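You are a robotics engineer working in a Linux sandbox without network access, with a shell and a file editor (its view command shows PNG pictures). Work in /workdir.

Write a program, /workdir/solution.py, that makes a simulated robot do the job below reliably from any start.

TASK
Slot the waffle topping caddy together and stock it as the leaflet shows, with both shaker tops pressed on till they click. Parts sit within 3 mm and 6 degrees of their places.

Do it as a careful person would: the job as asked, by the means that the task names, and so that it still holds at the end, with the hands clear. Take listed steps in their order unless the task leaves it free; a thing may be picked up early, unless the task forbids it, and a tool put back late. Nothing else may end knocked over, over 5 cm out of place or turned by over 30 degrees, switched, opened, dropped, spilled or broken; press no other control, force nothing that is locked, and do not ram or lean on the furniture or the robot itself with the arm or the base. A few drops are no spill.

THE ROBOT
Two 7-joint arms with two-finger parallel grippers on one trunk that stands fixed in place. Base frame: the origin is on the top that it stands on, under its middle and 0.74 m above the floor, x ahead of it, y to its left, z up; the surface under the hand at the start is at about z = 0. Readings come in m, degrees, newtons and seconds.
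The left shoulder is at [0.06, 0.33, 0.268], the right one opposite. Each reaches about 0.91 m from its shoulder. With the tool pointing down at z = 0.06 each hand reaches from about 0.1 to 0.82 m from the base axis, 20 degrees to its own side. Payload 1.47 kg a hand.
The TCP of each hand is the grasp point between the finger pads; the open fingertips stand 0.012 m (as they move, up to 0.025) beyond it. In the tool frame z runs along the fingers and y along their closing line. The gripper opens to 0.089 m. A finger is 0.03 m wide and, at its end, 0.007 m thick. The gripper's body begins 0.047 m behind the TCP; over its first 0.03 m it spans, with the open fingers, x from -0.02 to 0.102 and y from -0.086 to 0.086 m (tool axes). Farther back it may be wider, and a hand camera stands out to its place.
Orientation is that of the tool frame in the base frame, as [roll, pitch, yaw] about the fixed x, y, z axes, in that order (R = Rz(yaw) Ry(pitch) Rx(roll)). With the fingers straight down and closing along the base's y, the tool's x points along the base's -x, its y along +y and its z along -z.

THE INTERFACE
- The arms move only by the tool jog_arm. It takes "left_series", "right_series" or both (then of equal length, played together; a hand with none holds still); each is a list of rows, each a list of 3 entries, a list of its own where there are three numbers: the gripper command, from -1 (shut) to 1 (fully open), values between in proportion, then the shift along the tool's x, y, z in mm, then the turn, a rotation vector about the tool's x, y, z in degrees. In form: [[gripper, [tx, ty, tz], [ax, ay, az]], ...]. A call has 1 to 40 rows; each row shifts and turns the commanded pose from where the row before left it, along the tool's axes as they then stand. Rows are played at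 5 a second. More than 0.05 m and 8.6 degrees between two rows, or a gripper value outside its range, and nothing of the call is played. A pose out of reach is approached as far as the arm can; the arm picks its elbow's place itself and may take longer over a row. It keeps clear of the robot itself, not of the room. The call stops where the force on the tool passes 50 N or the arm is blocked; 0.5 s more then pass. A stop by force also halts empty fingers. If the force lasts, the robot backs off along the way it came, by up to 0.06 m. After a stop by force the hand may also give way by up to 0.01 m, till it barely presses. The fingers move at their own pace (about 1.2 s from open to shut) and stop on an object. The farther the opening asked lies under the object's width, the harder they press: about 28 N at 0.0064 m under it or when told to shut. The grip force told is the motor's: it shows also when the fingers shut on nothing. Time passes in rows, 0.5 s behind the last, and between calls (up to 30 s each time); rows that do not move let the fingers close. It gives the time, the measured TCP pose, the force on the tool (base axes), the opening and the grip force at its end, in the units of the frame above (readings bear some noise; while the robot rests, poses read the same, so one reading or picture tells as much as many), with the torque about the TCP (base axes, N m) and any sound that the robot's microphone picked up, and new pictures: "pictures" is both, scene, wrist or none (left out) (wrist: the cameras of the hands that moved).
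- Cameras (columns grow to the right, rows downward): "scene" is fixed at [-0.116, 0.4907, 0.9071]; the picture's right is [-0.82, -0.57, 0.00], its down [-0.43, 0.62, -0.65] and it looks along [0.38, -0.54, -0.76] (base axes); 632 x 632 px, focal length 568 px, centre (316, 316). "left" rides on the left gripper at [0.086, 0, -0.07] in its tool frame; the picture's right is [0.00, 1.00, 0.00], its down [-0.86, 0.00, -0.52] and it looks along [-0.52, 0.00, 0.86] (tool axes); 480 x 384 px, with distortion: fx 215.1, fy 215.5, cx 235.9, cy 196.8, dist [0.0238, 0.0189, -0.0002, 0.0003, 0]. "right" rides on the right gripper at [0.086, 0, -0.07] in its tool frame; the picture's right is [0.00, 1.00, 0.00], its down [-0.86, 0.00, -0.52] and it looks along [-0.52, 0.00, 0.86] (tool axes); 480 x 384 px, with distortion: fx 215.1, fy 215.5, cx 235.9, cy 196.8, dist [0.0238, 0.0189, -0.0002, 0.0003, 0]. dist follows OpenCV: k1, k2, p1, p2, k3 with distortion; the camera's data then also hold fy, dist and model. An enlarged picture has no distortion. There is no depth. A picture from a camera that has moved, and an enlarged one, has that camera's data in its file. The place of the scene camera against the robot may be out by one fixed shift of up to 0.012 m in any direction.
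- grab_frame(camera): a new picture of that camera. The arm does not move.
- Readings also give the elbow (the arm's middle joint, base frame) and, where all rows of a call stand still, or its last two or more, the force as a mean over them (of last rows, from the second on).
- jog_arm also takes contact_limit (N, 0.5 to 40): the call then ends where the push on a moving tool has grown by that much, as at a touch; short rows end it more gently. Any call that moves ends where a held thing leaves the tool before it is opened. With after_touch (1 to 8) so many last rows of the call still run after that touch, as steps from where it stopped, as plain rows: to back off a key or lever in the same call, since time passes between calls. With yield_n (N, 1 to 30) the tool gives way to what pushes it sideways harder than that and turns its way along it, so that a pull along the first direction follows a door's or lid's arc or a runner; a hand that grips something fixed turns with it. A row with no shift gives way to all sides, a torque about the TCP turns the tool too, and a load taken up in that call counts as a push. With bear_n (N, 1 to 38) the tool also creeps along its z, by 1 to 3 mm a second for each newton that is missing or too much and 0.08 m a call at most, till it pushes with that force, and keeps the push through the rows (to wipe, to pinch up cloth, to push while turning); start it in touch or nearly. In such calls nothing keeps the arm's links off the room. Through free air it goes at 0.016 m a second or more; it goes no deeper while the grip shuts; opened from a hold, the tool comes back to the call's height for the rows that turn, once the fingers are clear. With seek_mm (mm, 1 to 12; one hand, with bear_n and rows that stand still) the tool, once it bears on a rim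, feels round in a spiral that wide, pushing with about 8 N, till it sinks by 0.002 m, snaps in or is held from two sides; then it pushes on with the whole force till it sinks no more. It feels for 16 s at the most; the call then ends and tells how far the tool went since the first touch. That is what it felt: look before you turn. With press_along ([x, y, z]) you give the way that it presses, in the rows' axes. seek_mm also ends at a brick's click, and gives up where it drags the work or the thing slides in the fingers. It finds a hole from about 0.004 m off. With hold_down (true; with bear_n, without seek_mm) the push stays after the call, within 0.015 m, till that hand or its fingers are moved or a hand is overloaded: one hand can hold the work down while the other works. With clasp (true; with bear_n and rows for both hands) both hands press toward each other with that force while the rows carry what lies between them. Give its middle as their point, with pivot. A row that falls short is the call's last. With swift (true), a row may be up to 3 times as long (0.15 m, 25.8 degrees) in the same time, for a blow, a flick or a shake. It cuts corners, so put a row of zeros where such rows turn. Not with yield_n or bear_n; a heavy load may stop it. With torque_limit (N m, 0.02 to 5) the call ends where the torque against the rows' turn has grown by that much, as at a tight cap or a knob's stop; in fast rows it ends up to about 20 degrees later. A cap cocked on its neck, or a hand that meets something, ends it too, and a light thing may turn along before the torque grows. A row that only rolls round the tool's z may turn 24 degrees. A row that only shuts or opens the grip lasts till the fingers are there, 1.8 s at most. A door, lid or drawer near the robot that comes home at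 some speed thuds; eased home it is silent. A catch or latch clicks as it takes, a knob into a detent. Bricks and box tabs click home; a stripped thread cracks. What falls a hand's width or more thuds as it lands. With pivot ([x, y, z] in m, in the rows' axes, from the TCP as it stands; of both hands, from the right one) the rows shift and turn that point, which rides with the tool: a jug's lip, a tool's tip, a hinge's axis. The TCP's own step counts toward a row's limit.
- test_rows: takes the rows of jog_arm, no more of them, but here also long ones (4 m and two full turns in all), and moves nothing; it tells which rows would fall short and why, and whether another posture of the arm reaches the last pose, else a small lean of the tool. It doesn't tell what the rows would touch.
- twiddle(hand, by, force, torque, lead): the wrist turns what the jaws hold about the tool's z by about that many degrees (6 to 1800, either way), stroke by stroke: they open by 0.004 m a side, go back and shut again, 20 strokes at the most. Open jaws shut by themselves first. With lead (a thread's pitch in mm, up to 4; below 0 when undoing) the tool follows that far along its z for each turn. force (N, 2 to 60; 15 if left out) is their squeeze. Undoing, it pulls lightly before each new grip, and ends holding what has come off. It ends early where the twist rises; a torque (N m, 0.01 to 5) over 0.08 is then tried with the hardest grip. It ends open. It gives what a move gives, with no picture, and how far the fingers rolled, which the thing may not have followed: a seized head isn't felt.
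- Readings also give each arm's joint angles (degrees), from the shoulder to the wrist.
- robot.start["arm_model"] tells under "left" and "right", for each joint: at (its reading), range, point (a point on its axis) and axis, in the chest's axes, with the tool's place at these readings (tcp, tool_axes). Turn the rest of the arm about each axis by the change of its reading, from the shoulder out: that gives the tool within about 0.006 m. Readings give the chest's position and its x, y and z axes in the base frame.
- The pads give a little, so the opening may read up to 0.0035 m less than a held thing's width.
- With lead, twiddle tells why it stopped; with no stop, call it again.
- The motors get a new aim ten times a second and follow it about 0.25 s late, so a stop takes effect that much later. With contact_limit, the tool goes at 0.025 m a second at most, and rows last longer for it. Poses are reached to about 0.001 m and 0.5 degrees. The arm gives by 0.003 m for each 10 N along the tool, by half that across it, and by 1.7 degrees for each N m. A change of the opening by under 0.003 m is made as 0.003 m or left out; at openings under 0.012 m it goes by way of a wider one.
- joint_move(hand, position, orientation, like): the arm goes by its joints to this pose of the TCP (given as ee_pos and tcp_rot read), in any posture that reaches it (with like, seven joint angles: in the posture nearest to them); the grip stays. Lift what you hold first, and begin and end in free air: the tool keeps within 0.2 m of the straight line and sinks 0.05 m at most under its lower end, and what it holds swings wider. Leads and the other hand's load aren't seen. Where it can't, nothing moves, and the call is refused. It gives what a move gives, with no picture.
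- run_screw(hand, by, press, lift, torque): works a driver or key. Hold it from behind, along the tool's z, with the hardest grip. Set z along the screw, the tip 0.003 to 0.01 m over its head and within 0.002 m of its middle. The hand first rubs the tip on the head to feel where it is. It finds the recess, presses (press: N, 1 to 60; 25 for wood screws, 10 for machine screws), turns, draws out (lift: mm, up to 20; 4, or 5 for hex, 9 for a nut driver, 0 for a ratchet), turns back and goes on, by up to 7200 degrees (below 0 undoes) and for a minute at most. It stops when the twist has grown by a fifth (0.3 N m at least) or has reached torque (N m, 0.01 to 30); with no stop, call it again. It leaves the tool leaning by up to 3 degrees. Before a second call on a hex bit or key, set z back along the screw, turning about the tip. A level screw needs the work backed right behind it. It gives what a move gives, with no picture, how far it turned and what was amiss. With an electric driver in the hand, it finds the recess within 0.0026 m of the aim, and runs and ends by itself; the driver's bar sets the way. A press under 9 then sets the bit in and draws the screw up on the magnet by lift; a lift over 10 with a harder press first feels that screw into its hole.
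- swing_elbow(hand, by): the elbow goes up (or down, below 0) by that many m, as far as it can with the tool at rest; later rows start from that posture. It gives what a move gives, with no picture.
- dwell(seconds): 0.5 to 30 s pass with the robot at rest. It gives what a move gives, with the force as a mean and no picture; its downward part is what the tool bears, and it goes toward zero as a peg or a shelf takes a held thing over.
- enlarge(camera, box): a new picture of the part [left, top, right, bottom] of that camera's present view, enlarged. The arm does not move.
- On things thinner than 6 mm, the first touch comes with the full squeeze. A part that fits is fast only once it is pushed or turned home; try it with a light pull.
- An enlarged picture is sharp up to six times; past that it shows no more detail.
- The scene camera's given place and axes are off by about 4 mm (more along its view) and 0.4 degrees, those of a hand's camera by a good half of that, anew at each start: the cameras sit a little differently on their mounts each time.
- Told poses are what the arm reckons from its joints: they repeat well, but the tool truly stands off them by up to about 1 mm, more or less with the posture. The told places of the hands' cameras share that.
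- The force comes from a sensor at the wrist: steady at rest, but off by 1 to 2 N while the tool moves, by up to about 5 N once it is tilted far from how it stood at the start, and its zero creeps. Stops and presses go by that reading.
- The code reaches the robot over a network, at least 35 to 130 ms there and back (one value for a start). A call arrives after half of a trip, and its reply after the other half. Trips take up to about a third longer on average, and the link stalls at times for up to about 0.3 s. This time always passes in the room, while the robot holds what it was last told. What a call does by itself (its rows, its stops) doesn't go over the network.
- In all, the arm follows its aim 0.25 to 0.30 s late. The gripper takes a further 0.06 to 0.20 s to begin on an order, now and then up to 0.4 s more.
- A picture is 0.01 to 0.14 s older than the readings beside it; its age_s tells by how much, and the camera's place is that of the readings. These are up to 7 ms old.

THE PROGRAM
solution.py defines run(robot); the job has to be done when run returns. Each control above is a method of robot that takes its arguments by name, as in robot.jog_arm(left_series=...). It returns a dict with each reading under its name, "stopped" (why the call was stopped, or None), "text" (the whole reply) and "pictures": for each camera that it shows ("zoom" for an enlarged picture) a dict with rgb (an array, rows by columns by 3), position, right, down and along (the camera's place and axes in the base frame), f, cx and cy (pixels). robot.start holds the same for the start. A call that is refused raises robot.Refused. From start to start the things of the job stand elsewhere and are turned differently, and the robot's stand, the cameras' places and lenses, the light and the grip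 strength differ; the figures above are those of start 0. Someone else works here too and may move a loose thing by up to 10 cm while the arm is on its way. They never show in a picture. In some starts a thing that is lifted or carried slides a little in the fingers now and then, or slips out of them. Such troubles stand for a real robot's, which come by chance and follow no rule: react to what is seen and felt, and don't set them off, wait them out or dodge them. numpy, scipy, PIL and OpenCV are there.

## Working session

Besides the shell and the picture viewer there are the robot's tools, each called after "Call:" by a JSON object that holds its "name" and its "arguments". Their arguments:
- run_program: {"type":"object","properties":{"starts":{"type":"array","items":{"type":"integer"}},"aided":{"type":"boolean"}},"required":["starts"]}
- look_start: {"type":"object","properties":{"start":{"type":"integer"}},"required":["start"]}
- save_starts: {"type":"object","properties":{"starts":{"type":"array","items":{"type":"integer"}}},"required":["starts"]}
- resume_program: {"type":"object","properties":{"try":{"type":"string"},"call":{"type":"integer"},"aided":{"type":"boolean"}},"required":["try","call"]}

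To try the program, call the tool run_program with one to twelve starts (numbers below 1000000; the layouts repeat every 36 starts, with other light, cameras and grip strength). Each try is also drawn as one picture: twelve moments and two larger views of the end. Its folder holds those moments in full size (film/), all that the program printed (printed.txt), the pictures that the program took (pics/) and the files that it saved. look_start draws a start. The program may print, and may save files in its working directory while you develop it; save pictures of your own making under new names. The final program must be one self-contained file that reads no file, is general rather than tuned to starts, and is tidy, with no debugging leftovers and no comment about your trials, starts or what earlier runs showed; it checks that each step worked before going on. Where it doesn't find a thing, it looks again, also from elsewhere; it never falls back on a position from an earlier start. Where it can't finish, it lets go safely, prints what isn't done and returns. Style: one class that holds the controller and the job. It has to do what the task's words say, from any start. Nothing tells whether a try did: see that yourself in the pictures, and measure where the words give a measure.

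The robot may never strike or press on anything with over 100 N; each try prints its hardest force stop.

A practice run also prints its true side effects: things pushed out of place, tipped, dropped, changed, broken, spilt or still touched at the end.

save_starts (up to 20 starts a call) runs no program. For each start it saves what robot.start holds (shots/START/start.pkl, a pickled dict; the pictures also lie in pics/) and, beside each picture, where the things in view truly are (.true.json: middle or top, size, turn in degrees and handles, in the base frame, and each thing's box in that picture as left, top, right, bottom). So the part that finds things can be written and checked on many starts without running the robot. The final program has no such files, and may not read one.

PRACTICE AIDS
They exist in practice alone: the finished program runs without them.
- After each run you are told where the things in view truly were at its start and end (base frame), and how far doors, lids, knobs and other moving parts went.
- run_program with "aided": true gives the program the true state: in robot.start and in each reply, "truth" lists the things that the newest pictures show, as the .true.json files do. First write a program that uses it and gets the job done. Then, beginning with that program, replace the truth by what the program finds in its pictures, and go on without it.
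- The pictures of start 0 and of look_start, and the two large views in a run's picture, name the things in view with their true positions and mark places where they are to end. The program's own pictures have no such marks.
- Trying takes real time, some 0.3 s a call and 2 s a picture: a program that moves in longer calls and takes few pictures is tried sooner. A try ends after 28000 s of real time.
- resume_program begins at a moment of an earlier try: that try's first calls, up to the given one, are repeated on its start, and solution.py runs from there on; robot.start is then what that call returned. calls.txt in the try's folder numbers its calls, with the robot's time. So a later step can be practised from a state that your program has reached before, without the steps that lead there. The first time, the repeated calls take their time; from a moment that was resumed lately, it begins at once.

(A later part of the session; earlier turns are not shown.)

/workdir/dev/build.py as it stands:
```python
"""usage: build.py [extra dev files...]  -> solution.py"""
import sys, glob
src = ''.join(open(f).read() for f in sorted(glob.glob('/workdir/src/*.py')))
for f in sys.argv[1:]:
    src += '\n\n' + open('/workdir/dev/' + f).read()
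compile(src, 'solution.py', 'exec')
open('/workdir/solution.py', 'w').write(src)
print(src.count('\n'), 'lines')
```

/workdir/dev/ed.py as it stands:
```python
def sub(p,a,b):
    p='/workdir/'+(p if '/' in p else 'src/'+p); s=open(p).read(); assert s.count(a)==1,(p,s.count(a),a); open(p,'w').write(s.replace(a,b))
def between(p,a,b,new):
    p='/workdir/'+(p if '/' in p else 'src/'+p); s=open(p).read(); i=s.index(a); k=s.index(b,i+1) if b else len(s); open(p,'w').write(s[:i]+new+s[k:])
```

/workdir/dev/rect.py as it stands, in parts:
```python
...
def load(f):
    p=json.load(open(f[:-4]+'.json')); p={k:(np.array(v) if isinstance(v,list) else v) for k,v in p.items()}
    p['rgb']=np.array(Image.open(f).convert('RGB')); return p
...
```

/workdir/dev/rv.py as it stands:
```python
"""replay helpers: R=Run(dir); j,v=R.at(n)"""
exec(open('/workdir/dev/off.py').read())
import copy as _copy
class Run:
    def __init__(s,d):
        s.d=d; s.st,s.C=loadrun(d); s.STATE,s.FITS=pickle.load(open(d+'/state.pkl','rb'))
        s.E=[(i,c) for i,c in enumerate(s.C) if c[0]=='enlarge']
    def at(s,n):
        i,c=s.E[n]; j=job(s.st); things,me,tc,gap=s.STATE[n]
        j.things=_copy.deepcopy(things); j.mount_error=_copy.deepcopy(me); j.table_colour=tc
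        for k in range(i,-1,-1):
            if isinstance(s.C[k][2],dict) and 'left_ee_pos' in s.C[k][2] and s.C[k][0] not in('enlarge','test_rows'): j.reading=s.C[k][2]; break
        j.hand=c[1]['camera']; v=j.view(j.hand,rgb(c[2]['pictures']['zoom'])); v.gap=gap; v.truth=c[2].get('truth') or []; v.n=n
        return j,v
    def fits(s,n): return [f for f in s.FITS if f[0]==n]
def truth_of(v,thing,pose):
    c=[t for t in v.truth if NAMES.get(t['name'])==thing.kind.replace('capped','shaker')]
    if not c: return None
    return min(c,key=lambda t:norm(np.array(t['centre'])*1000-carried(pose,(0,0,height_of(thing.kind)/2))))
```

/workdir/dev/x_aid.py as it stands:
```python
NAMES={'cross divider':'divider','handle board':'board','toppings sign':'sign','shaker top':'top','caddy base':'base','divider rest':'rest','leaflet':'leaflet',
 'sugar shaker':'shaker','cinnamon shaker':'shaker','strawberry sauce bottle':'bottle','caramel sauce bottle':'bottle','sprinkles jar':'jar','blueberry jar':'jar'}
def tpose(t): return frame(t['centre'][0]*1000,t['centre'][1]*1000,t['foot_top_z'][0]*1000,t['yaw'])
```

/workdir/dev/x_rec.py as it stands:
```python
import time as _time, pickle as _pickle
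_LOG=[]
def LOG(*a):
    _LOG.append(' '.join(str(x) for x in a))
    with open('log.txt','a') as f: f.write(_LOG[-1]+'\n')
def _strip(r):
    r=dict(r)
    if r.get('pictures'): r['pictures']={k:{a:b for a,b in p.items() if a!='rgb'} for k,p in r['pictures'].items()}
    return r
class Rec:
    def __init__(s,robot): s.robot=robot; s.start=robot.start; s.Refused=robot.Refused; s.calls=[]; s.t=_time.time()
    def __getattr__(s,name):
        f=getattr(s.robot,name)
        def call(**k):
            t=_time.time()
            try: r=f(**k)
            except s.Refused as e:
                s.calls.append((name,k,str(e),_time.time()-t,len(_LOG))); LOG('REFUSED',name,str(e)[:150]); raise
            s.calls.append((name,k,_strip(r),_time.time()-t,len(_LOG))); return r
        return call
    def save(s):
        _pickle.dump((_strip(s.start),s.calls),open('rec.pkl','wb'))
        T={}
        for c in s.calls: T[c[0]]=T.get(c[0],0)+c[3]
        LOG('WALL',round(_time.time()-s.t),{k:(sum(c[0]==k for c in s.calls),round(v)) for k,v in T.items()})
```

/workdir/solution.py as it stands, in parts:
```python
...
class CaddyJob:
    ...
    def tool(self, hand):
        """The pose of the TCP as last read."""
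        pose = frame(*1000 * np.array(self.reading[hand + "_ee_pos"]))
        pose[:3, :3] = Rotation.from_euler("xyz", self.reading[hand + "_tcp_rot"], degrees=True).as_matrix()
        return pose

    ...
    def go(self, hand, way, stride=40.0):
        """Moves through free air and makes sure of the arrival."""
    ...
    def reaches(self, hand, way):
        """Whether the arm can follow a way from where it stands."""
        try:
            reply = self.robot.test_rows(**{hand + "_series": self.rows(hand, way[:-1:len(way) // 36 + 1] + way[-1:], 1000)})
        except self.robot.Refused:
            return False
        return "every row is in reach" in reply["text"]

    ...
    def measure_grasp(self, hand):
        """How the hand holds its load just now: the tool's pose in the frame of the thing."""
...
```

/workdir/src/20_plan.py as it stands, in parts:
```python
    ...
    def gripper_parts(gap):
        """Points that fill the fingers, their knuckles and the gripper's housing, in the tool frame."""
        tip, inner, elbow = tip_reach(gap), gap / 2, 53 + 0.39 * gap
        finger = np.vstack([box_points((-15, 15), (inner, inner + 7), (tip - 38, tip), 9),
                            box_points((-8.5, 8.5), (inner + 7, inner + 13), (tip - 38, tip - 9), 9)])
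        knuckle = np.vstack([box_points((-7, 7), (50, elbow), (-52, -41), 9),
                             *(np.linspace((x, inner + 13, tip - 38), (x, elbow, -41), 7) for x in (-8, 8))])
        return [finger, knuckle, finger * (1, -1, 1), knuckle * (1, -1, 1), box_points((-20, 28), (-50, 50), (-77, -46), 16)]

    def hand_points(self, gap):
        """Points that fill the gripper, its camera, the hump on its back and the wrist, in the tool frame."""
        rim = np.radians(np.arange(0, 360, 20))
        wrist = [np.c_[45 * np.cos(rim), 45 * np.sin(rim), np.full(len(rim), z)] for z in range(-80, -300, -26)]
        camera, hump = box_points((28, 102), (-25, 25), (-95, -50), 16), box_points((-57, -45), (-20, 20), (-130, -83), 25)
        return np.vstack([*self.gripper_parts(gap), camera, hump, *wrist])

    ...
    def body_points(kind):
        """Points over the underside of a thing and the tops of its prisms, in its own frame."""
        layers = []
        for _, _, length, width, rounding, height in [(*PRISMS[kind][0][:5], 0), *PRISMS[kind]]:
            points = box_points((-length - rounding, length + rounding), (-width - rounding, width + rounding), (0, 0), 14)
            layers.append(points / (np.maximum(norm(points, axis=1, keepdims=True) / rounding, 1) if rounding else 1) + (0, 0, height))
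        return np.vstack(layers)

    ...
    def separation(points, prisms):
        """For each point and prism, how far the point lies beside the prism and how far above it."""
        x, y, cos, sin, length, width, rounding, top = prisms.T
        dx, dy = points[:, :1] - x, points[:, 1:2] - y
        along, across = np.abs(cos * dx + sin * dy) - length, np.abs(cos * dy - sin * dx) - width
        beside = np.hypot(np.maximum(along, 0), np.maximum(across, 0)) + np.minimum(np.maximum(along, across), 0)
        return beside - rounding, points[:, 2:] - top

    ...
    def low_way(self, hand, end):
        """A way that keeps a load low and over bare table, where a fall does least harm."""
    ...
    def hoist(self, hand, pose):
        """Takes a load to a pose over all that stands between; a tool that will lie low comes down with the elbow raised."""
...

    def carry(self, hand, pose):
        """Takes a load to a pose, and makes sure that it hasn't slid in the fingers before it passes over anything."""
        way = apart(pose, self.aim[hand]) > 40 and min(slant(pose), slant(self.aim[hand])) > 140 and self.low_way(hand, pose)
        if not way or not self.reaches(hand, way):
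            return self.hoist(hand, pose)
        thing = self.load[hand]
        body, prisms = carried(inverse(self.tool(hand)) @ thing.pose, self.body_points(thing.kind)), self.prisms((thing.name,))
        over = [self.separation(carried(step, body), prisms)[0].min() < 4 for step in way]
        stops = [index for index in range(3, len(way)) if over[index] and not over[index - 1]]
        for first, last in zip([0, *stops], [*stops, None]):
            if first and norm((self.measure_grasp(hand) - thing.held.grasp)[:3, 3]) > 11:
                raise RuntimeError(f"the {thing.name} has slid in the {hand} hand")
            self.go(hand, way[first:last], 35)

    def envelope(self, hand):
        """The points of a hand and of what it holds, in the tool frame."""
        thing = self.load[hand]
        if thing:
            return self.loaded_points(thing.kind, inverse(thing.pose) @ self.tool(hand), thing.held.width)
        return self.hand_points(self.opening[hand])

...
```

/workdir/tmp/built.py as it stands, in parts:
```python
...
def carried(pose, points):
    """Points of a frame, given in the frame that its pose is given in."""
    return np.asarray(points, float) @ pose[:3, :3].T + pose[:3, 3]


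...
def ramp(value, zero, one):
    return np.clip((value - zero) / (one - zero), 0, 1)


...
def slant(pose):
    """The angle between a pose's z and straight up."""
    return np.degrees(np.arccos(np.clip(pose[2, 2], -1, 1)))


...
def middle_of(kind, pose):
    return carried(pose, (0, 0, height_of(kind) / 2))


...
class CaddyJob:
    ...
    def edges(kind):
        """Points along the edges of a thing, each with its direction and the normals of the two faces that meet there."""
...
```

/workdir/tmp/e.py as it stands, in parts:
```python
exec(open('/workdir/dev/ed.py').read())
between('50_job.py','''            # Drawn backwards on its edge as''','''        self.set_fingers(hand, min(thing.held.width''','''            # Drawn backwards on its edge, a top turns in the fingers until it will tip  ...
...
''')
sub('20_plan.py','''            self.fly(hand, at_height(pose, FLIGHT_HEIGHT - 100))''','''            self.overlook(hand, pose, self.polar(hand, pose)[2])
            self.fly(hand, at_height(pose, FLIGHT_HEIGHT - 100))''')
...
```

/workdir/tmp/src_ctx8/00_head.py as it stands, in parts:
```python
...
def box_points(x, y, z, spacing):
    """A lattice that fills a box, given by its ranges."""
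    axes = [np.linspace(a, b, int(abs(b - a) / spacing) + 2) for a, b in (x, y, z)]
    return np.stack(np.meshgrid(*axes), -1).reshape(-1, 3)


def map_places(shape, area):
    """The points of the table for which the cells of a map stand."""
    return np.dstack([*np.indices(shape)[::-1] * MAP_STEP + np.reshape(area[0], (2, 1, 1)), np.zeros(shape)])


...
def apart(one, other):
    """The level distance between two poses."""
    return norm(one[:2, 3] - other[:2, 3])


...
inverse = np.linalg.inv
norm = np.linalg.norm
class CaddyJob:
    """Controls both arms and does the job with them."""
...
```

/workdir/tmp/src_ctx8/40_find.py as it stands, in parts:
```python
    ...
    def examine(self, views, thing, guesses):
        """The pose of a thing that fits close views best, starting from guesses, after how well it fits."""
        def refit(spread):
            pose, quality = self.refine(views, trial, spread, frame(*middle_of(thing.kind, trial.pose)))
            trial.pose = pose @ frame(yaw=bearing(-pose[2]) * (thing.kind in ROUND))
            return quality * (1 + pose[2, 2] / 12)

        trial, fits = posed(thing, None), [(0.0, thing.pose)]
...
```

```bash
cd /workdir && f(){ echo "-- $1"; awk -v a=$2 -v b=$3 '$1>=a && $1<=b' runs/038_start$1/log.txt | cut -c1-170; }; f 102 400 470; f 97 555 790; cat dev/calls.py
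```

```text
-- 102
402   lower 36.8 8 free foot 12.5
405   lower 8.4 5 STOP after 4.0 foot 7.9
405   MISS blueberry jar [0.2, 0.4, -0.1] [0.2, 0.2, -0.1]
409  #77 r see base q0.84 d [-0.3, -0.2, 0.0] [0.0, 0.0, -0.0] err [0.1, -0.3, -0.0] 0.4
409  #78 r see blueberry jar q0.45 d [0.2, 0.8, 0.0] [0.0, 0.0, -0.0] err [0.7, 0.3, 0.4]
409 DONE blueberry jar
431 TROUBLE RuntimeError: the left arm fell short
439 CHOOSE strawberry bottle ('left', 4.9, 0, 'grasp', 0, [324.0, 207.0]) [204.0, -239.0]
439  #79 l see strawberry bottle q0.49 d [-0.9, 3.0, 0.0] [0.0, 0.0, 0.0] err [0.1, 0.2, 0.0]
442  #80 l see strawberry bottle q0.51 d [0.0, -0.0, 0.0] [0.0, 0.0, 0.0] err [0.1, 0.2, 0.0]
450  #81 l see strawberry bottle q0.57 d [-2.7, -0.1, -2.3] [-0.0, 0.1, 0.0] err [-2.4, 0.4, 2.3]
450  #81 l see strawberry bottle q0.50 d [-4.6, -0.1, -7.5] [0.0, 2.3, 0.0] err [-1.8, 0.4, 7.6]
450  #81 l see strawberry bottle q0.48 d [-6.3, -0.1, 3.8] [0.0, 2.8, 0.0] err [-2.9, 0.4, 12.3]
452   LOW True [12, 12, 12, 12, 12, 12, 15, 15, 15, 15, 15, 12, 12, 12, 12, 12, 12, 12, 12, 12, 12, 12, 12, 12, 12, 12, 24, 56, 72, 78, 78, 78, 78, 78, 66]
463  #82 l see strawberry bottle q0.56 d [-3.5, 0.1, -8.5] [0.0, 0.6, -0.0] err [-1.3, 0.2, 2.5] TILT 1
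463  #82 l see strawberry bottle q0.50 d [-5.6, 0.1, -14.8] [0.0, 2.5, -0.0] err [-1.3, 0.2, 8.8] TILT 1
463  #82 l see strawberry bottle q0.49 d [-7.0, 0.1, -2.3] [0.0, 3.2, -0.0] err [-1.8, 0.2, 12.4] TILT 1
465  #83 l see strawberry bottle q0.55 d [-2.4, -0.2, -2.1] [-0.0, 0.0, -0.0] err [-1.2, -0.2, 1.8]
465  #83 l see strawberry bottle q0.55 d [-2.4, -0.2, -2.2] [-0.0, 0.0, -0.0] err [-1.2, -0.2, 1.8]
465  #83 l see strawberry bottle q0.47 d [-6.2, -0.2, 3.4] [0.0, 2.4, -0.0] err [-2.1, -0.2, 12.4]
465  #84 l see base q0.87 d [0.2, -0.1, 0.0] [0.0, 0.0, -0.0] err [0.0, -0.1, -0.0] 0.4
-- 97
561 CHOOSE sugar shaker ('right', 6.0, 285, 'grasp', 0, [234.0, 164.0]) [276.0, -58.0]
561  #107 r see sugar shaker q0.67 d [3.7, -1.2, 0.0] [0.0, 0.0, 0.0] err [-0.6, 0.0, -0.0]
563  #108 r see sugar shaker q0.67 d [0.1, 0.0, 0.0] [0.0, 0.0, 0.0] err [-0.6, -0.1, 0.0]
570  #109 r see sugar shaker q0.73 d [-1.1, 0.0, -1.1] [-0.0, 0.0, -0.0] err [-1.7, -0.2, 1.1]
570  #109 r see sugar shaker q0.73 d [-1.1, 0.0, -1.1] [0.0, 0.0, -0.0] err [-1.7, -0.2, 1.1]
570  #109 r see sugar shaker q0.60 d [-3.4, -0.1, 10.6] [-0.0, 4.0, -0.0] err [-1.1, -0.1, 5.6]
571   LOW True [12, 12, 12, 12, 12, 12, 12, 12, 12, 12, 12, 12, 12, 41, 41, 41, 41, 41, 41, 41, 41, 12, 12, 12, 12, 12, 12, 24, 56, 72, 78, 78, 78, 78, 66]
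578  #110 r see sugar shaker q0.32 d [3.7, -0.4, 7.2] [0.0, -0.3, 0.0] err [-11.8, -0.5, -19.0] TILT 3
578  #110 r see sugar shaker q0.34 d [-11.6, -0.3, 6.3] [0.0, 12.7, -0.0] err [-17.4, -0.5, -17.1] TILT 3
578  #110 r see sugar shaker q0.63 d [-4.8, 0.0, 7.3] [-0.0, 15.8, 0.0] err [-8.3, -0.9, -1.6] TILT 3
578 TROUBLE RuntimeError: the sugar shaker sits askew in the right hand
578   LOW True [19, 19, 19, 18, 17, 16, 15, 14, 13, 12, 11, 12]
587   lower 45 4 STOP after 9.0 foot 4.9
608 CHOOSE sugar shaker ('left', 5.6, 150, 'grasp', 0, [234.0, 164.0]) [150.0, -120.0]
608  #111 l see sugar shaker q0.27 d [8.9, 4.4, 0.0] [0.0, 0.0, -0.0] err [13.2, 1.9, -0.0]
608 TROUBLE RuntimeError: the sugar shaker has moved
610 SEARCH sugar shaker
644 EXAMINE sugar shaker [117, 118, 119, 120] 8 0.60 slant 180 [135.0, -106.0, 33.0] err [0.6, -0.3, 10.5]
644 FREE sugar shaker
658 CHOOSE sugar shaker ('right', 7.0, 45, 'grasp', 21, [270.0, -203.0]) [135.0, -106.0]
658  #121 r see sugar shaker q0.43 d [-3.5, -5.6, 0.0] [-0.0, -0.0, -1.5] err [6.2, 0.9, -2.9]
660  #122 r see sugar shaker q0.42 d [-0.0, 0.1, 0.0] [-0.0, -0.0, -0.4] err [6.2, 0.8, -2.9]
669  #123 r see sugar shaker q0.58 d [2.1, -0.1, 7.1] [-0.0, 3.0, 0.0] err [5.3, 0.1, 5.3]
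669  #123 r see sugar shaker q0.55 d [-0.6, 0.1, 5.8] [0.0, 4.4, 0.0] err [6.3, -0.1, 3.4]
669  #123 r see sugar shaker q0.54 d [-0.8, -0.4, -2.5] [-0.0, 10.1, 0.0] err [5.6, 0.3, 11.5]
690   lower 45 4 STOP after 7.4 foot 30.7
694 TROUBLE RuntimeError: the sugar shaker couldn't be brought to its place in one go
696 SEARCH sugar shaker
724 EXAMINE sugar shaker [129, 130, 131, 132, 133] 8 0.52 slant 90 [266.0, -160.0, 23.0] err [-0.2, 0.6, 1.0] TILT 90
724 FREE sugar shaker
742 CHOOSE sugar shaker ('right', 5.1, 0, 'grasp', 20, [410.0, -260.0]) [265.0, -117.0]
742  #134 r see sugar shaker q0.55 d [0.0, -0.2, -0.7] [-0.0, 0.0, 0.0] err [-0.1, 0.3, 0.0] TILT 90
744  #135 r see sugar shaker q0.56 d [-0.0, 0.1, -0.1] [-0.0, 0.0, 0.0] err [-0.2, 0.2, 0.0] TILT 90
755  #136 r see sugar shaker q0.70 d [0.2, 0.0, -0.8] [-0.0, 0.4, 0.0] err [-0.9, -0.6, 0.7] TILT 90
755  #136 r see sugar shaker q0.70 d [0.2, 0.0, -0.8] [-0.0, 0.4, 0.0] err [-0.9, -0.6, 0.7] TILT 90
755  #136 r see sugar shaker q0.47 d [9.3, 0.0, 0.1] [-0.0, -15.4, 0.0] err [-0.3, -0.6, 14.0] TILT 90
775   lower 45 4 STOP after 13.9 foot -0.1
779 TROUBLE RuntimeError: the sugar shaker couldn't be brought to its place in one go
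import pickle,sys,numpy as np
st,C=pickle.load(open('/workdir/runs/'+sys.argv[1]+'/rec.pkl','rb')); h=sys.argv[2]; a,b=map(float,sys.argv[3:5])
for i,c in enumerate(C):
    r=c[2]
    if isinstance(r,dict) and c[0] in('jog_arm','joint_move','swing_elbow') and a<=r['time_s']<=b: print(i,c[0][:5],r['time_s'],len(c[1].get(h+'_series',[])),np.round(np.array(r[h+'_ee_pos'])*1000,1).tolist(),r[h+'_tcp_rot'],np.round(r[h+'_joint angles']).astype(int).tolist(),r[h+'_contact_force'],r[h+'_finger_gap'],(r['stopped'] or '')[28:80])
```

```bash
cd /workdir && python dev/calls.py 038_start101 left 388 425 | cut -c1-190; python - <<'E'
import pickle,numpy as np
st,C=pickle.load(open('/workdir/runs/038_start101/rec.pkl','rb'))
for i,c in enumerate(C):
    r=c[2]
    if isinstance(r,dict) and r.get('truth') and c[0]=='enlarge':
        t=[x[2]['time_s'] for x in C[:i] if isinstance(x[2],dict) and 'time_s' in x[2]][-1]
        if 365<t<470:
            print(i,t,[(x['name'][:8],np.round(np.array(x['centre'])*1000).tolist(),x.get('yaw_deg',x.get('turn'))) for x in r['truth'] if x['name'] in('caddy base','strawberry sauce bottle','handle board')])
E
python dev/calls.py 038_start93 left 308 336 | cut -c1-190;  python dev/calls.py 038_start102 left 412 439 | cut -c1-190
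```

```text
261 jog_a 388.9 15 [47.0, -190.5, 89.2] [179.8, 0.2, 135.0] [88, 20, 4, 116, -2, 45, -132] [-0.1, -0.8, 0.5] 0.0676 
262 jog_a 390.8 1 [46.9, -190.6, 89.7] [179.8, 0.2, 135.0] [88, 20, 4, 116, -2, 45, -132] [0.2, -0.8, 0.9] 0.0464 
264 jog_a 392.3 3 [46.4, -190.9, 101.4] [-179.8, 0.1, 135.0] [87, 19, 4, 115, -2, 46, -132] [-0.2, -0.5, -1.7] 0.0464 
267 jog_a 401.3 40 [127.8, -30.5, 102.1] [-179.8, -0.1, -30.4] [99, -8, -20, 148, -4, 39, 52] [0.1, -0.9, -1.7] 0.0464 
268 jog_a 407.1 26 [406.5, -6.0, 161.8] [-179.8, -0.3, -0.1] [84, 9, -42, 120, 7, 53, 39] [0.3, -0.6, -1.4] 0.0464 
273 jog_a 411.5 15 [470.8, 59.3, 123.4] [-179.9, 0.2, -30.3] [72, 15, -40, 120, 13, 49, -6] [0.1, -0.7, -1.4] 0.0452 
274 jog_a 418.1 40 [471.2, 59.3, 97.9] [-179.9, 0.3, -30.3] [70, 18, -38, 121, 16, 46, -8] [0.2, 0.0, -1.6] 0.0452 ): the force on the tool changed by as much as was a
275 jog_a 419.2 1 [471.2, 59.2, 97.9] [-179.9, 0.2, -30.3] [70, 18, -38, 121, 16, 46, -8] [0.2, -0.4, 0.1] 0.0532 
276 jog_a 422.6 14 [471.0, 59.4, 185.5] [180.0, 0.2, -30.3] [72, 9, -40, 116, 7, 58, -2] [0.0, -0.4, 0.3] 0.0532 
277 jog_a 423.6 2 [470.6, 59.7, 199.2] [180.0, 0.2, -30.3] [72, 8, -40, 115, 6, 60, -1] [0.1, -0.1, 0.6] 0.0532 
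249 369.2 [('handle b', [293.0, -69.0, 75.0], None), ('strawber', [48.0, -191.0, 65.0], None), ('caddy ba', [293.0, -68.0, 24.0], None)]
250 369.2 [('handle b', [293.0, -69.0, 75.0], None), ('strawber', [48.0, -191.0, 65.0], None), ('caddy ba', [293.0, -68.0, 24.0], None)]
256 380.6 [('handle b', [293.0, -69.0, 75.0], None), ('strawber', [48.0, -191.0, 65.0], None), ('caddy ba', [293.0, -68.0, 24.0], None)]
258 382.8 [('handle b', [293.0, -69.0, 75.0], None), ('strawber', [48.0, -191.0, 65.0], None), ('caddy ba', [293.0, -68.0, 24.0], None)]
263 390.8 [('handle b', [293.0, -69.0, 75.0], None), ('strawber', [48.0, -191.0, 65.0], None), ('caddy ba', [293.0, -68.0, 24.0], None)]
269 407.1 [('handle b', [296.0, -111.0, 75.0], None), ('strawber', [385.0, -10.0, 122.0], None), ('caddy ba', [296.0, -110.0, 24.0], None)]
284 438.6 [('handle b', [292.0, -117.0, 75.0], None), ('strawber', [474.0, 56.0, 24.0], None), ('caddy ba', [292.0, -118.0, 24.0], None)]
289 447.0 [('handle b', [292.0, -117.0, 75.0], None), ('strawber', [474.0, 56.0, 24.0], None), ('caddy ba', [292.0, -118.0, 24.0], None)]
291 448.3 [('handle b', [292.0, -117.0, 75.0], None), ('strawber', [474.0, 56.0, 24.0], None), ('caddy ba', [292.0, -118.0, 24.0], None)]
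293 449.6 [('handle b', [292.0, -117.0, 75.0], None), ('strawber', [474.0, 56.0, 24.0], None), ('caddy ba', [292.0, -118.0, 24.0], None)]
295 451.0 [('handle b', [292.0, -117.0, 75.0], None), ('strawber', [474.0, 56.0, 24.0], None), ('caddy ba', [292.0, -118.0, 24.0], None)]
297 452.5 [('handle b', [292.0, -117.0, 75.0], None), ('strawber', [474.0, 56.0, 24.0], None), ('caddy ba', [292.0, -118.0, 24.0], None)]
299 456.9 [('handle b', [292.0, -117.0, 75.0], None), ('strawber', [474.0, 56.0, 24.0], None), ('caddy ba', [292.0, -118.0, 24.0], None)]
301 459.0 [('handle b', [292.0, -117.0, 75.0], None), ('strawber', [474.0, 56.0, 24.0], None), ('caddy ba', [292.0, -118.0, 24.0], None)]
303 460.2 [('handle b', [292.0, -117.0, 75.0], None), ('strawber', [474.0, 56.0, 24.0], None), ('caddy ba', [292.0, -118.0, 24.0], None)]
305 461.7 [('handle b', [292.0, -117.0, 75.0], None), ('strawber', [474.0, 56.0, 24.0], None), ('caddy ba', [292.0, -118.0, 24.0], None)]
307 463.1 [('handle b', [292.0, -117.0, 75.0], None), ('strawber', [474.0, 56.0, 24.0], None), ('caddy ba', [292.0, -118.0, 24.0], None)]
309 469.1 [('handle b', [292.0, -117.0, 75.0], None), ('strawber', [474.0, 56.0, 24.0], None), ('caddy ba', [292.0, -118.0, 24.0], None)]
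194 joint 310.6 0 [466.3, 171.9, 369.1] [179.7, 0.4, -21.2] [22, -7, 0, 102, 0, 86, 0] [0.0, 0.0, 0.0] 0.0081 
196 joint 312.6 0 [398.0, 193.8, 369.7] [180.0, -0.3, -15.4] [21, -22, 1, 115, 0, 86, 6] [0.1, -0.1, 0.2] 0.0081 
197 jog_a 314.6 1 [397.0, 193.6, 369.9] [180.0, -0.3, -15.4] [21, -22, 1, 115, 0, 86, 6] [-0.2, 0.2, 0.3] 0.0219 
199 jog_a 317.4 10 [377.7, 198.1, 67.8] [179.8, -2.5, -16.1] [20, -7, 2, 156, 0, 28, 6] [0.0, -0.7, 13.6] 0.0219 
200 jog_a 318.4 2 [379.9, 197.6, 67.2] [179.8, -2.6, -15.9] [20, -7, 2, 156, 0, 28, 6] [-0.2, -1.0, 24.7] 0.0219 
201 jog_a 321.9 14 [382.4, 198.4, 185.1] [-179.8, 2.7, -15.5] [20, -18, 2, 142, 1, 59, 6] [0.0, 0.0, 0.0] 0.0219 
202 jog_a 324.6 7 [381.8, 198.2, 360.0] [-179.8, 2.7, -15.5] [22, -22, 0, 117, 0, 88, 6] [0.0, -0.1, 0.0] 0.0219 
203 joint 325.5 0 [398.2, 193.6, 369.5] [-179.9, 0.2, -15.5] [22, -21, 0, 115, 0, 87, 6] [-0.2, -0.4, 0.3] 0.0219 
204 jog_a 326.4 1 [397.8, 193.5, 369.8] [-179.9, 0.1, -15.5] [22, -21, 0, 115, 0, 87, 6] [0.0, -0.1, 0.2] 0.0219 
206 jog_a 329.1 10 [376.5, 198.9, 62.8] [-180.0, -1.0, -15.5] [21, -6, 2, 156, 0, 29, 7] [0.0, 0.9, 6.1] 0.0219 
207 jog_a 330.2 2 [377.8, 198.3, 62.3] [179.8, -1.2, -15.9] [21, -6, 2, 155, 0, 29, 6] [0.1, 0.0, 9.6] 0.0219 
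208 jog_a 331.2 2 [376.9, 198.8, 62.1] [-179.9, -0.7, -16.0] [21, -6, 2, 155, 0, 30, 6] [0.5, -1.0, 14.1] 0.0219 
209 jog_a 334.7 14 [377.3, 199.1, 191.5] [-179.8, 1.9, -16.0] [20, -21, 2, 143, 1, 59, 6] [-0.1, -0.1, 0.2] 0.0219 
258 jog_a 412.0 0 [-129.4, 737.9, 419.8] [179.7, 0.0, 114.8] [-111, -3, -4, 88, 0, 94, 0] [-0.2, -0.1, -0.1] 0.0171 
259 joint 416.4 0 [-129.6, 737.9, 419.7] [179.7, 0.0, 114.8] [-111, -3, -4, 88, 0, 94, 0] [-0.1, -0.1, 0.0] 0.0171 
260 joint 423.2 0 [178.2, -135.2, 369.6] [-179.9, -13.3, -29.9] [66, -7, 13, 104, -9, 74, 52] [0.0, 0.1, 0.0] 0.0171 
272 jog_a 426.6 1 [178.1, -135.2, 369.8] [-179.9, -13.4, -29.9] [66, -7, 13, 104, -9, 74, 52] [-0.1, 0.0, -0.2] 0.0681 
273 jog_a 429.3 12 [212.9, -236.3, 185.6] [180.0, 0.1, -15.2] [70, 24, 6, 92, -2, 64, 61] [-0.2, 0.3, -0.1] 0.0681 
274 jog_a 430.2 2 [213.1, -236.0, 185.7] [179.9, 0.2, -15.3] [70, 24, 6, 92, -2, 64, 61] [0.0, 0.1, -0.2] 0.0681 
275 jog_a 431.1 2 [213.1, -236.0, 185.6] [180.0, 0.2, -15.2] [70, 24, 6, 92, -2, 64, 61] [-0.3, 0.0, -0.2] 0.0681 
276 jog_a 432.0 2 [213.1, -236.0, 186.8] [179.9, 0.1, -15.3] [70, 24, 6, 92, -2, 64, 61] [0.1, 0.0, -0.4] 0.0681 
277 jog_a 433.0 8 [213.1, -236.0, 186.7] [-180.0, 0.2, -15.2] [70, 24, 6, 92, -2, 64, 61] [-0.2, 0.0, -0.4] 0.0681 
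297 jog_a 436.8 1 [213.1, -236.0, 186.7] [-180.0, 0.2, -15.2] [70, 24, 6, 92, -2, 64, 61] [0.1, 0.3, -0.3] 0.0681 
```

```bash
cd /workdir && cat dev/v2.py; python dev/build.py; python dev/v2.py 038_start101 78 79
```

```text
"""v2.py RUN n n n ... : overlay of the fits"""
exec(open('/workdir/dev/rv.py').read())
R=Run('/workdir/runs/'+sys.argv[1]); ims=[]
for a in sys.argv[2:]:
    if '_' in a: R=Run('/workdir/runs/'+a); continue
    n=int(a); j,v=R.at(n); F=R.fits(n)
    if not F: ims.append(cv2.putText(v.rgb.astype(np.uint8).copy(),f'#{n}',(4,14),0,.5,(255,255,0),1)); continue
    _,name,p0,spread,about,p,q=F[-1]; th=j.things[name]
    ims.append(draw(j,v,th,p,f'#{n} {name} q{q:.2f}'))
print(ims[0].shape); sheet([cv2.resize(i,(640,512)) for i in ims],3 if len(ims)>4 else 2)
1749 lines
(384, 480, 3)
```

```bash
cd /workdir && python dev/v2.py 038_start101 78 79 038_start97 110 111; grep -B6 -A6 "has slid" runs/038_start103/log.txt | cut -c1-150
```

```text
(384, 480, 3)
797  #138 r see sign q0.63 d [1.8, 3.2, 0.0] [0.0, 0.0, 0.7] err [0.5, 0.4, -0.0] 0.7
799  #139 r see sign q0.63 d [0.1, 0.0, 0.0] [0.0, 0.0, -0.0] err [0.6, 0.3, -0.0] 0.7
806   LOW True [12, 12, 12, 12, 12, 12, 12, 12, 12, 12, 44, 76, 108, 124, 134, 166, 166, 166, 166, 168]
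813  #140 r see sign q0.70 d [-0.5, 0.6, -13.0] [-0.0, 0.2, 0.2] err [-0.5, -0.7, 1.5] 0.3
813  #140 r see sign q0.70 d [-0.1, 0.6, -12.4] [-0.0, -1.2, 0.2] err [-0.6, -0.7, 1.0] 0.3
813  #140 r see sign q0.71 d [-0.7, 0.6, 2.9] [-0.0, 0.2, 0.2] err [-0.6, -0.7, 1.6] 0.3
PRINT Trying again, as the sign has slid in the right hand.
813 TROUBLE RuntimeError: the sign has slid in the right hand
813   LOW True [37, 37, 37, 27, 14, 14, 12, 14, 14, 14, 14, 14, 14, 12, 12, 12, 14]
824   lower 45 4 STOP after 15.0 foot -1.0
845 CHOOSE sign ('left', 5.6, 0, 'grasp', 0, [264.0, 49.0]) [210.0, -120.0]
845  #141 l see sign q0.70 d [0.4, -0.4, 0.0] [0.0, 0.0, -0.4] err [-0.6, 0.4, 0.0] -0.4
848  #142 l see sign q0.71 d [0.2, 0.1, 0.0] [0.0, 0.0, 0.2] err [-0.4, 0.4, 0.0] -0.3
854   LOW True [12, 12, 12, 12, 12, 12, 12, 12, 12, 20, 36, 36, 39, 71, 103, 124, 134, 166, 166, 166, 166, 168]
```

View /workdir/tmp/a.png

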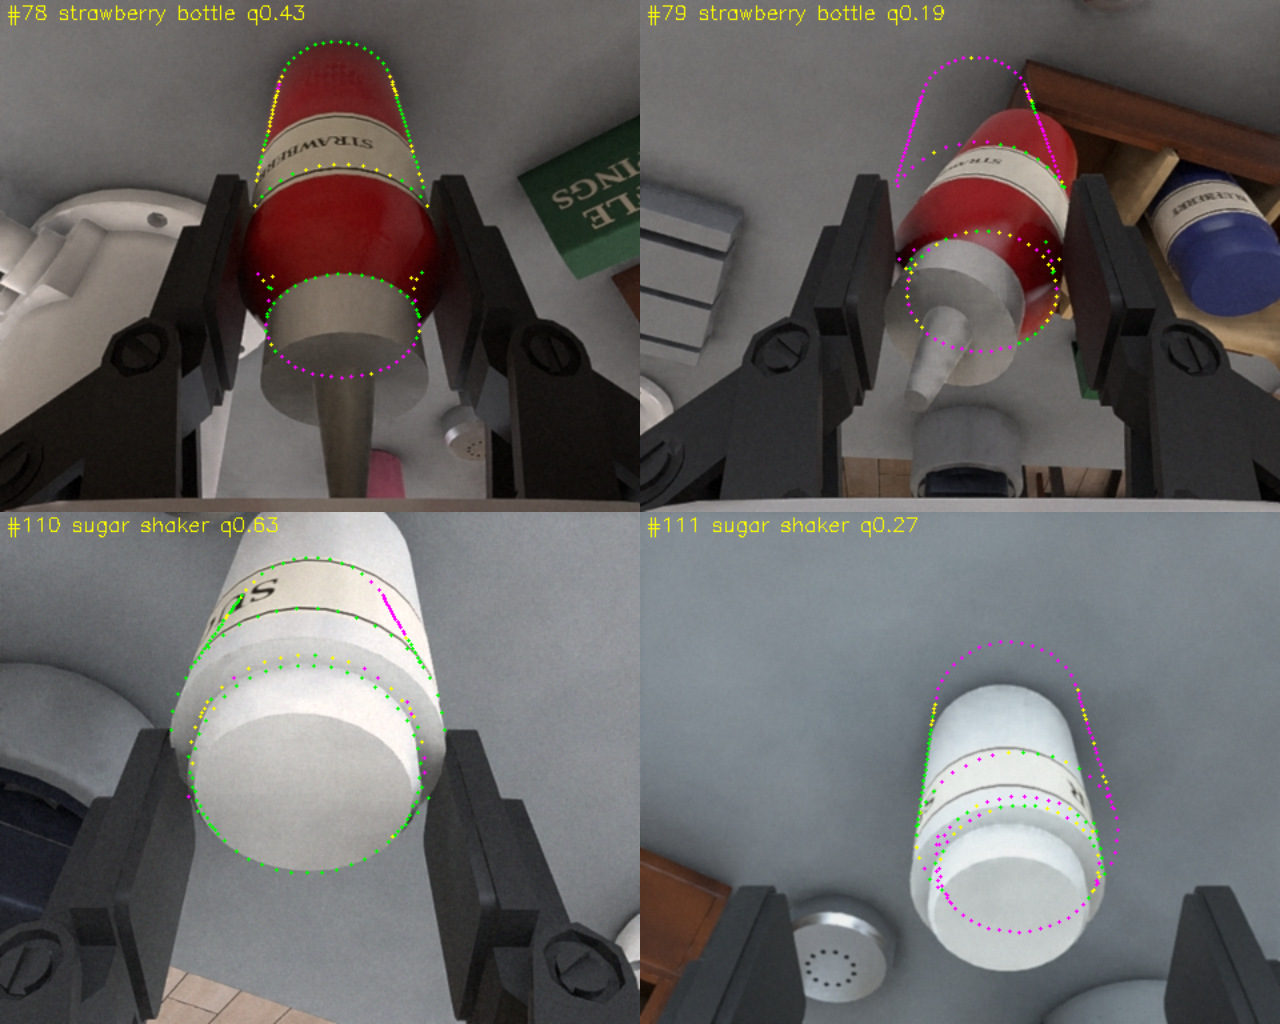

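```bash
cd /workdir && grep -n "ex.pkl" -B12 -A3 dev/x5.py | grep -n -i "exam\|EX\b\|ex.pkl" | cut -c1-260; ls dev; grep -l "ex.pkl" dev/*.py
```

```text
6:56-STATE={}; FITS=[]; EX=[]
13:63:    _pickle.dump((STATE,FITS),open('state.pkl','wb')); _pickle.dump((EX,j.bare_table),open('ex.pkl','wb')); robot.save()
awk.py
build.py
cal.py
calls.py
col.py
cont.py
data.py
db.py
drops.py
ed.py
ev.py
hand.py
lay.py
layouts.pkl
mkl.py
mont.py
off.py
pc.py
rect.py
ring.py
rv.py
s.sh
sil.py
sm.py
sv.py
t1.py
t10.py
t11.py
t12.py
t13.py
t14.py
t15.py
t16.py
t17.py
t18.py
t19.py
t2.py
t20.py
t21.py
t22.py
t3.py
t4.py
t5.py
t6.py
t7.py
t8.py
t9.py
tile.py
v1.py
v2.py
x1.py
x10.py
x2.py
x3.py
x4.py
x5.py
x6.py
x7.py
x8.py
x9.py
x_aid.py
x_lay.py
x_lays.py
x_parts.py
x_rec.py
dev/t18.py
dev/t21.py
dev/t22.py
dev/x5.py
```

```bash
cd /workdir && cat dev/t18.py; grep -n "def examine" -A7 dev/x5.py | cut -c1-260; ls -d runs/*/ex.pkl | wc -l; nproc
```

```text
exec(open('/workdir/dev/rv.py').read())
R=Run('/workdir/runs/026_start76'); EX,bt=pickle.load(open(R.d+'/ex.pkl','rb'))
N,name,G,s,p=EX[0]; j,v=R.at(N[-1]); j.bare_table=bt; th=j.things[name]; th.pose=j.grounded(th.kind,p); th.lost=False
print(name,th.pose,s); S=j.free_spots(th); print(len(S),[np.round(s[:2,3]).tolist() for s in S[:8]])
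pr=j.prisms((name,))
for i,(g,w,o) in enumerate(j.grasps(th)):
    oh=j.hand_points(o); oh=np.vstack([oh,oh-(0,0,j.hover_height(th))]); sh=j.hand_points(w+5)
    for spin in (0,180):
        pick=th.pose@frame(yaw=spin)@g
        if slant(pick)>125:
            P=carried(pick,oh); print(i,spin,'slant',slant(pick),'clear',j.clearance(P,pr),'z',P[:,2].min(),[j.strain(h,pick) for h in HANDS])
            for s in S[:48:4]:
                Q=carried(s@g,sh); print('   ',np.round(s[:2,3]),round(bearing(s[:,0])),round(j.clearance(Q,pr)),round(Q[:,2].min(),1),round(j.column_room(Q).min()),[round(j.strain(h,s@g),1) for h in HANDS])
print({n:np.round(t.pose[:2,3]).tolist() for n,t in j.things.items()})
sheet([draw(j,R.at(n)[1],th,th.pose) for n in N],3)
22:    def examine(self,views,thing,guesses):
23-        s,p=super().examine(views,thing,guesses); EX.append(([v.n for v in views],thing.name,guesses,s,p))
24-        self.L('EXAMINE',thing.name,[v.n for v in views],len(guesses),f'{s:.2f} slant {slant(p):.0f}',_r(middle_of(thing.kind,p),0),self.terr(thing,p)); return s,p
25-    def calibrate(self,hand):
26-        super().calibrate(hand); e=self.mount_error[hand]; self.L('CAL',hand,hand in self.calibrated,_r(e[:3,3],2),_r(rotation_vector(e),2))
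27-    def choose(self,thing,goals,hands):
28-        o=super().choose(thing,goals,hands)
29-        self.L('CHOOSE',thing.name,o and (o.hand,round(float(o.cost),1),o.spin,'grasp',o.index,_r(o.goal[:2,3],0)),_r(thing.pose[:2,3],0)); return o
52
2
```

```bash
cd /workdir && python - <<'E'
exec(open('dev/ed.py').read())
sub('40_find.py','''            return quality * (1 + pose[2, 2] / 12)
''','''            lowest = carried(pose, self.edges(thing.kind)[:, 0])[:, 2].min()
            return quality * (1 + pose[2, 2] / 12) * ramp(lowest, -12, -4)
''')
E
python dev/build.py; cat > dev/t23.py <<'E'
exec(open('/workdir/dev/rv.py').read())
R=Run('/workdir/runs/038_start97'); EX,bt=pickle.load(open(R.d+'/ex.pkl','rb'))
N,name,G,s,p=EX[0]; j,v=R.at(N[-1]); j.bare_table=bt; th=j.things[name]; V=[R.at(n)[1] for n in N]
for g in G:
    s,p=j.examine(V,th,[g]); print(round(slant(g)),middle_of(th.kind,g).round(),'->',round(s,2),round(slant(p)),middle_of(th.kind,p).round(1))
E
python dev/t23.py
```

```text
1750 lines
5 [ 136. -107.   49.] -> 0.54 0 [ 135.4 -106.5   43.3]
173 [ 138. -106.   49.] -> 0.11 180 [ 135.3 -106.4   32.5]
3 [ 138. -106.   61.] -> 0.54 0 [ 135.4 -106.5   43.3]
175 [ 136. -107.   49.] -> 0.1 180 [ 135.3 -106.4   32.4]
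7 [ 138. -106.   49.] -> 0.54 0 [ 135.4 -106.5   43.3]
177 [ 138. -106.   61.] -> 0.28 180 [ 135.3 -106.4   77.6]
0 [ 134. -108.   43.] -> 0.55 0 [ 135.4 -106.5   43.3]
0 [ 150. -120.   43.] -> 0.54 0 [ 135.4 -106.5   43.3]
```

```bash
cd /workdir && python - <<'E'
exec(open('dev/ed.py').read())
sub('00_head.py','''def map_places(shape, area):''','''def edged_box(x, y, z):
    """Points that fill a box, and lie so close along its edges that no plate fits between them."""
    fine = box_points(x, y, z, 6)
    on_faces = np.sum((fine == fine.min(0)) | (fine == fine.max(0)), 1)
    return np.vstack([box_points(x, y, z, 26), fine[on_faces == 2]])


def map_places(shape, area):''')
sub('20_plan.py','''box_points((-20, 28), (-50, 50), (-77, -46), 16)]''','''edged_box((-20, 28), (-50, 50), (-77, -46))]''')
sub('20_plan.py','''        rim = np.radians(np.arange(0, 360, 20))
        wrist = [np.c_[45 * np.cos(rim), 45 * np.sin(rim), np.full(len(rim), z)] for z in range(-80, -300, -26)]
        camera, hump = box_points((28, 102), (-25, 25), (-95, -50), 16), box_points((-57, -45), (-20, 20), (-130, -83), 25)
''','''        rims = {z: np.radians(np.arange(0, 360, 20 if z < -80 else 8)) for z in range(-80, -300, -26)}
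        wrist = [np.c_[45 * np.cos(rim), 45 * np.sin(rim), np.full(len(rim), z)] for z, rim in rims.items()]
        camera, hump = edged_box((28, 102), (-25, 25), (-95, -50)), edged_box((-57, -45), (-20, 20), (-130, -83))
''')
between('20_plan.py','''    def carry(self, hand, pose):''','''    def envelope(self''','''    def carry(self, hand, pose):
        """Takes a load to a pose, and makes sure that it hasn't slid in the fingers before it passes near or over anything."""
        way = apart(pose, self.aim[hand]) > 40 and min(slant(pose), slant(self.aim[hand])) > 140 and self.low_way(hand, pose)
        if not way or not self.reaches(hand, way):
            return self.hoist(hand, pose)
        thing = self.load[hand]
        body, prisms = carried(inverse(self.tool(hand)) @ thing.pose, self.body_points(thing.kind)), self.prisms((thing.name,))
        room = [self.separation(carried(step, body), prisms)[0].min() for step in way]
        stops = [0]
        for index in range(3, len(way)):
            comes_near = index > stops[-1] + 5 and 4 <= min(room[index - 1:index + 3]) and room[index] < 40
            if comes_near or room[index] < 4 <= room[index - 1]:
                stops.append(index)
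        for first, last in zip(stops, [*stops[1:], None]):
            if first and norm((self.measure_grasp(hand) - thing.held.grasp)[:3, 3]) > 11:
                raise RuntimeError(f"the {thing.name} has slid in the {hand} hand")
            self.go(hand, way[first:last], 35)

''')
E
python dev/build.py; python - <<'E'
exec(open('/workdir/solution.py').read())
j=CaddyJob.__new__(CaddyJob); print(len(j.hand_points(60)))
E
cat dev/x8.py
```

```text
1761 lines
852
class Drop(Dev):
    """practice drops by opening the fingers; then the normal recovery"""
    todo=[]
    def carry(self,hand,pose):
        th=self.load[hand]
        if th.name not in self.todo: return super().carry(hand,pose)
        self.todo.remove(th.name); rng=self.rng
        way=self.low_way(hand,pose) if apart(pose,self.aim[hand])>40 else None
        if not way or not self.reaches(hand,way): way=self.way_to(hand,pose)
        P=subdivided([self.aim[hand],*way],35); tip=th.kind!='board' and rng.random()<TIP
        if tip:
            pr=self.prisms((th.name,)); k=int(np.argmax([min(self.separation(p[None,:3,3],pr)[0].min(),110)-p[2,3]/3 for p in P]))
            p=at_height(P[k],max(P[k][2,3],110)); tilts=[p@turn(s*35,0,0) for s in(1,-1)]
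            t=max(tilts,key=lambda t:self.clearance(carried(t,self.envelope(hand)),pr))
            if self.clearance(carried(t,self.envelope(hand)),pr)>5 and self.reaches(hand,P[1:k+1]+[p,t]): self.go(hand,P[1:k+1]+[p,t],36)
            else: self.go(hand,P[1:k+1]+[p],36)
            self.load[hand]=None; self.set_fingers(hand,80)
        else:
            rows=self.rows(hand,way,35); k=int(len(rows)-rng.uniform(1,7)) if rng.random()<.6 else int(len(rows)*rng.uniform(.05,1))
            rows=rows[:k+2]
            for r in rows[-3:]: r[0]=min(2*(GRIPS[th.kind][0]+22)/89-1,1)
            if len(rows)>40: self.robot.jog_arm(**{hand+'_series':rows[:-40]})
            b=self.tool(hand); self.reading=self.robot.jog_arm(**{hand+'_series':rows[-40:]})
            self.aim[hand]=self.tool(hand); self.opening[hand]=GRIPS[th.kind][0]+22; self.load[hand]=None; th.pose=self.tool(hand)@inverse(b)@th.pose
        th.lost=True; raise RuntimeError(f'DROPPED {th.name} tip={tip}')
    def make_room(self):
        super().make_room()
        self.rng=np.random.default_rng(SEED+int(abs(self.robot.start['right_ee_pos'][1])*1e4)+int(self.robot.start['pictures']['scene']['f']*100))
        self.todo=[STEPS[self.rng.choice(g)] for g in GROUPS]
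SEED=0; TIP=.5; GROUPS=[[0,1,2,2],[3,4,5,6,7,8],[9,10,11,11]]
Dev=Drop
```

```bash
cd /workdir && python dev/build.py x_rec.py x_aid.py x5.py; cp -r src tmp/src_ctx8b
```

```text
1858 lines
```

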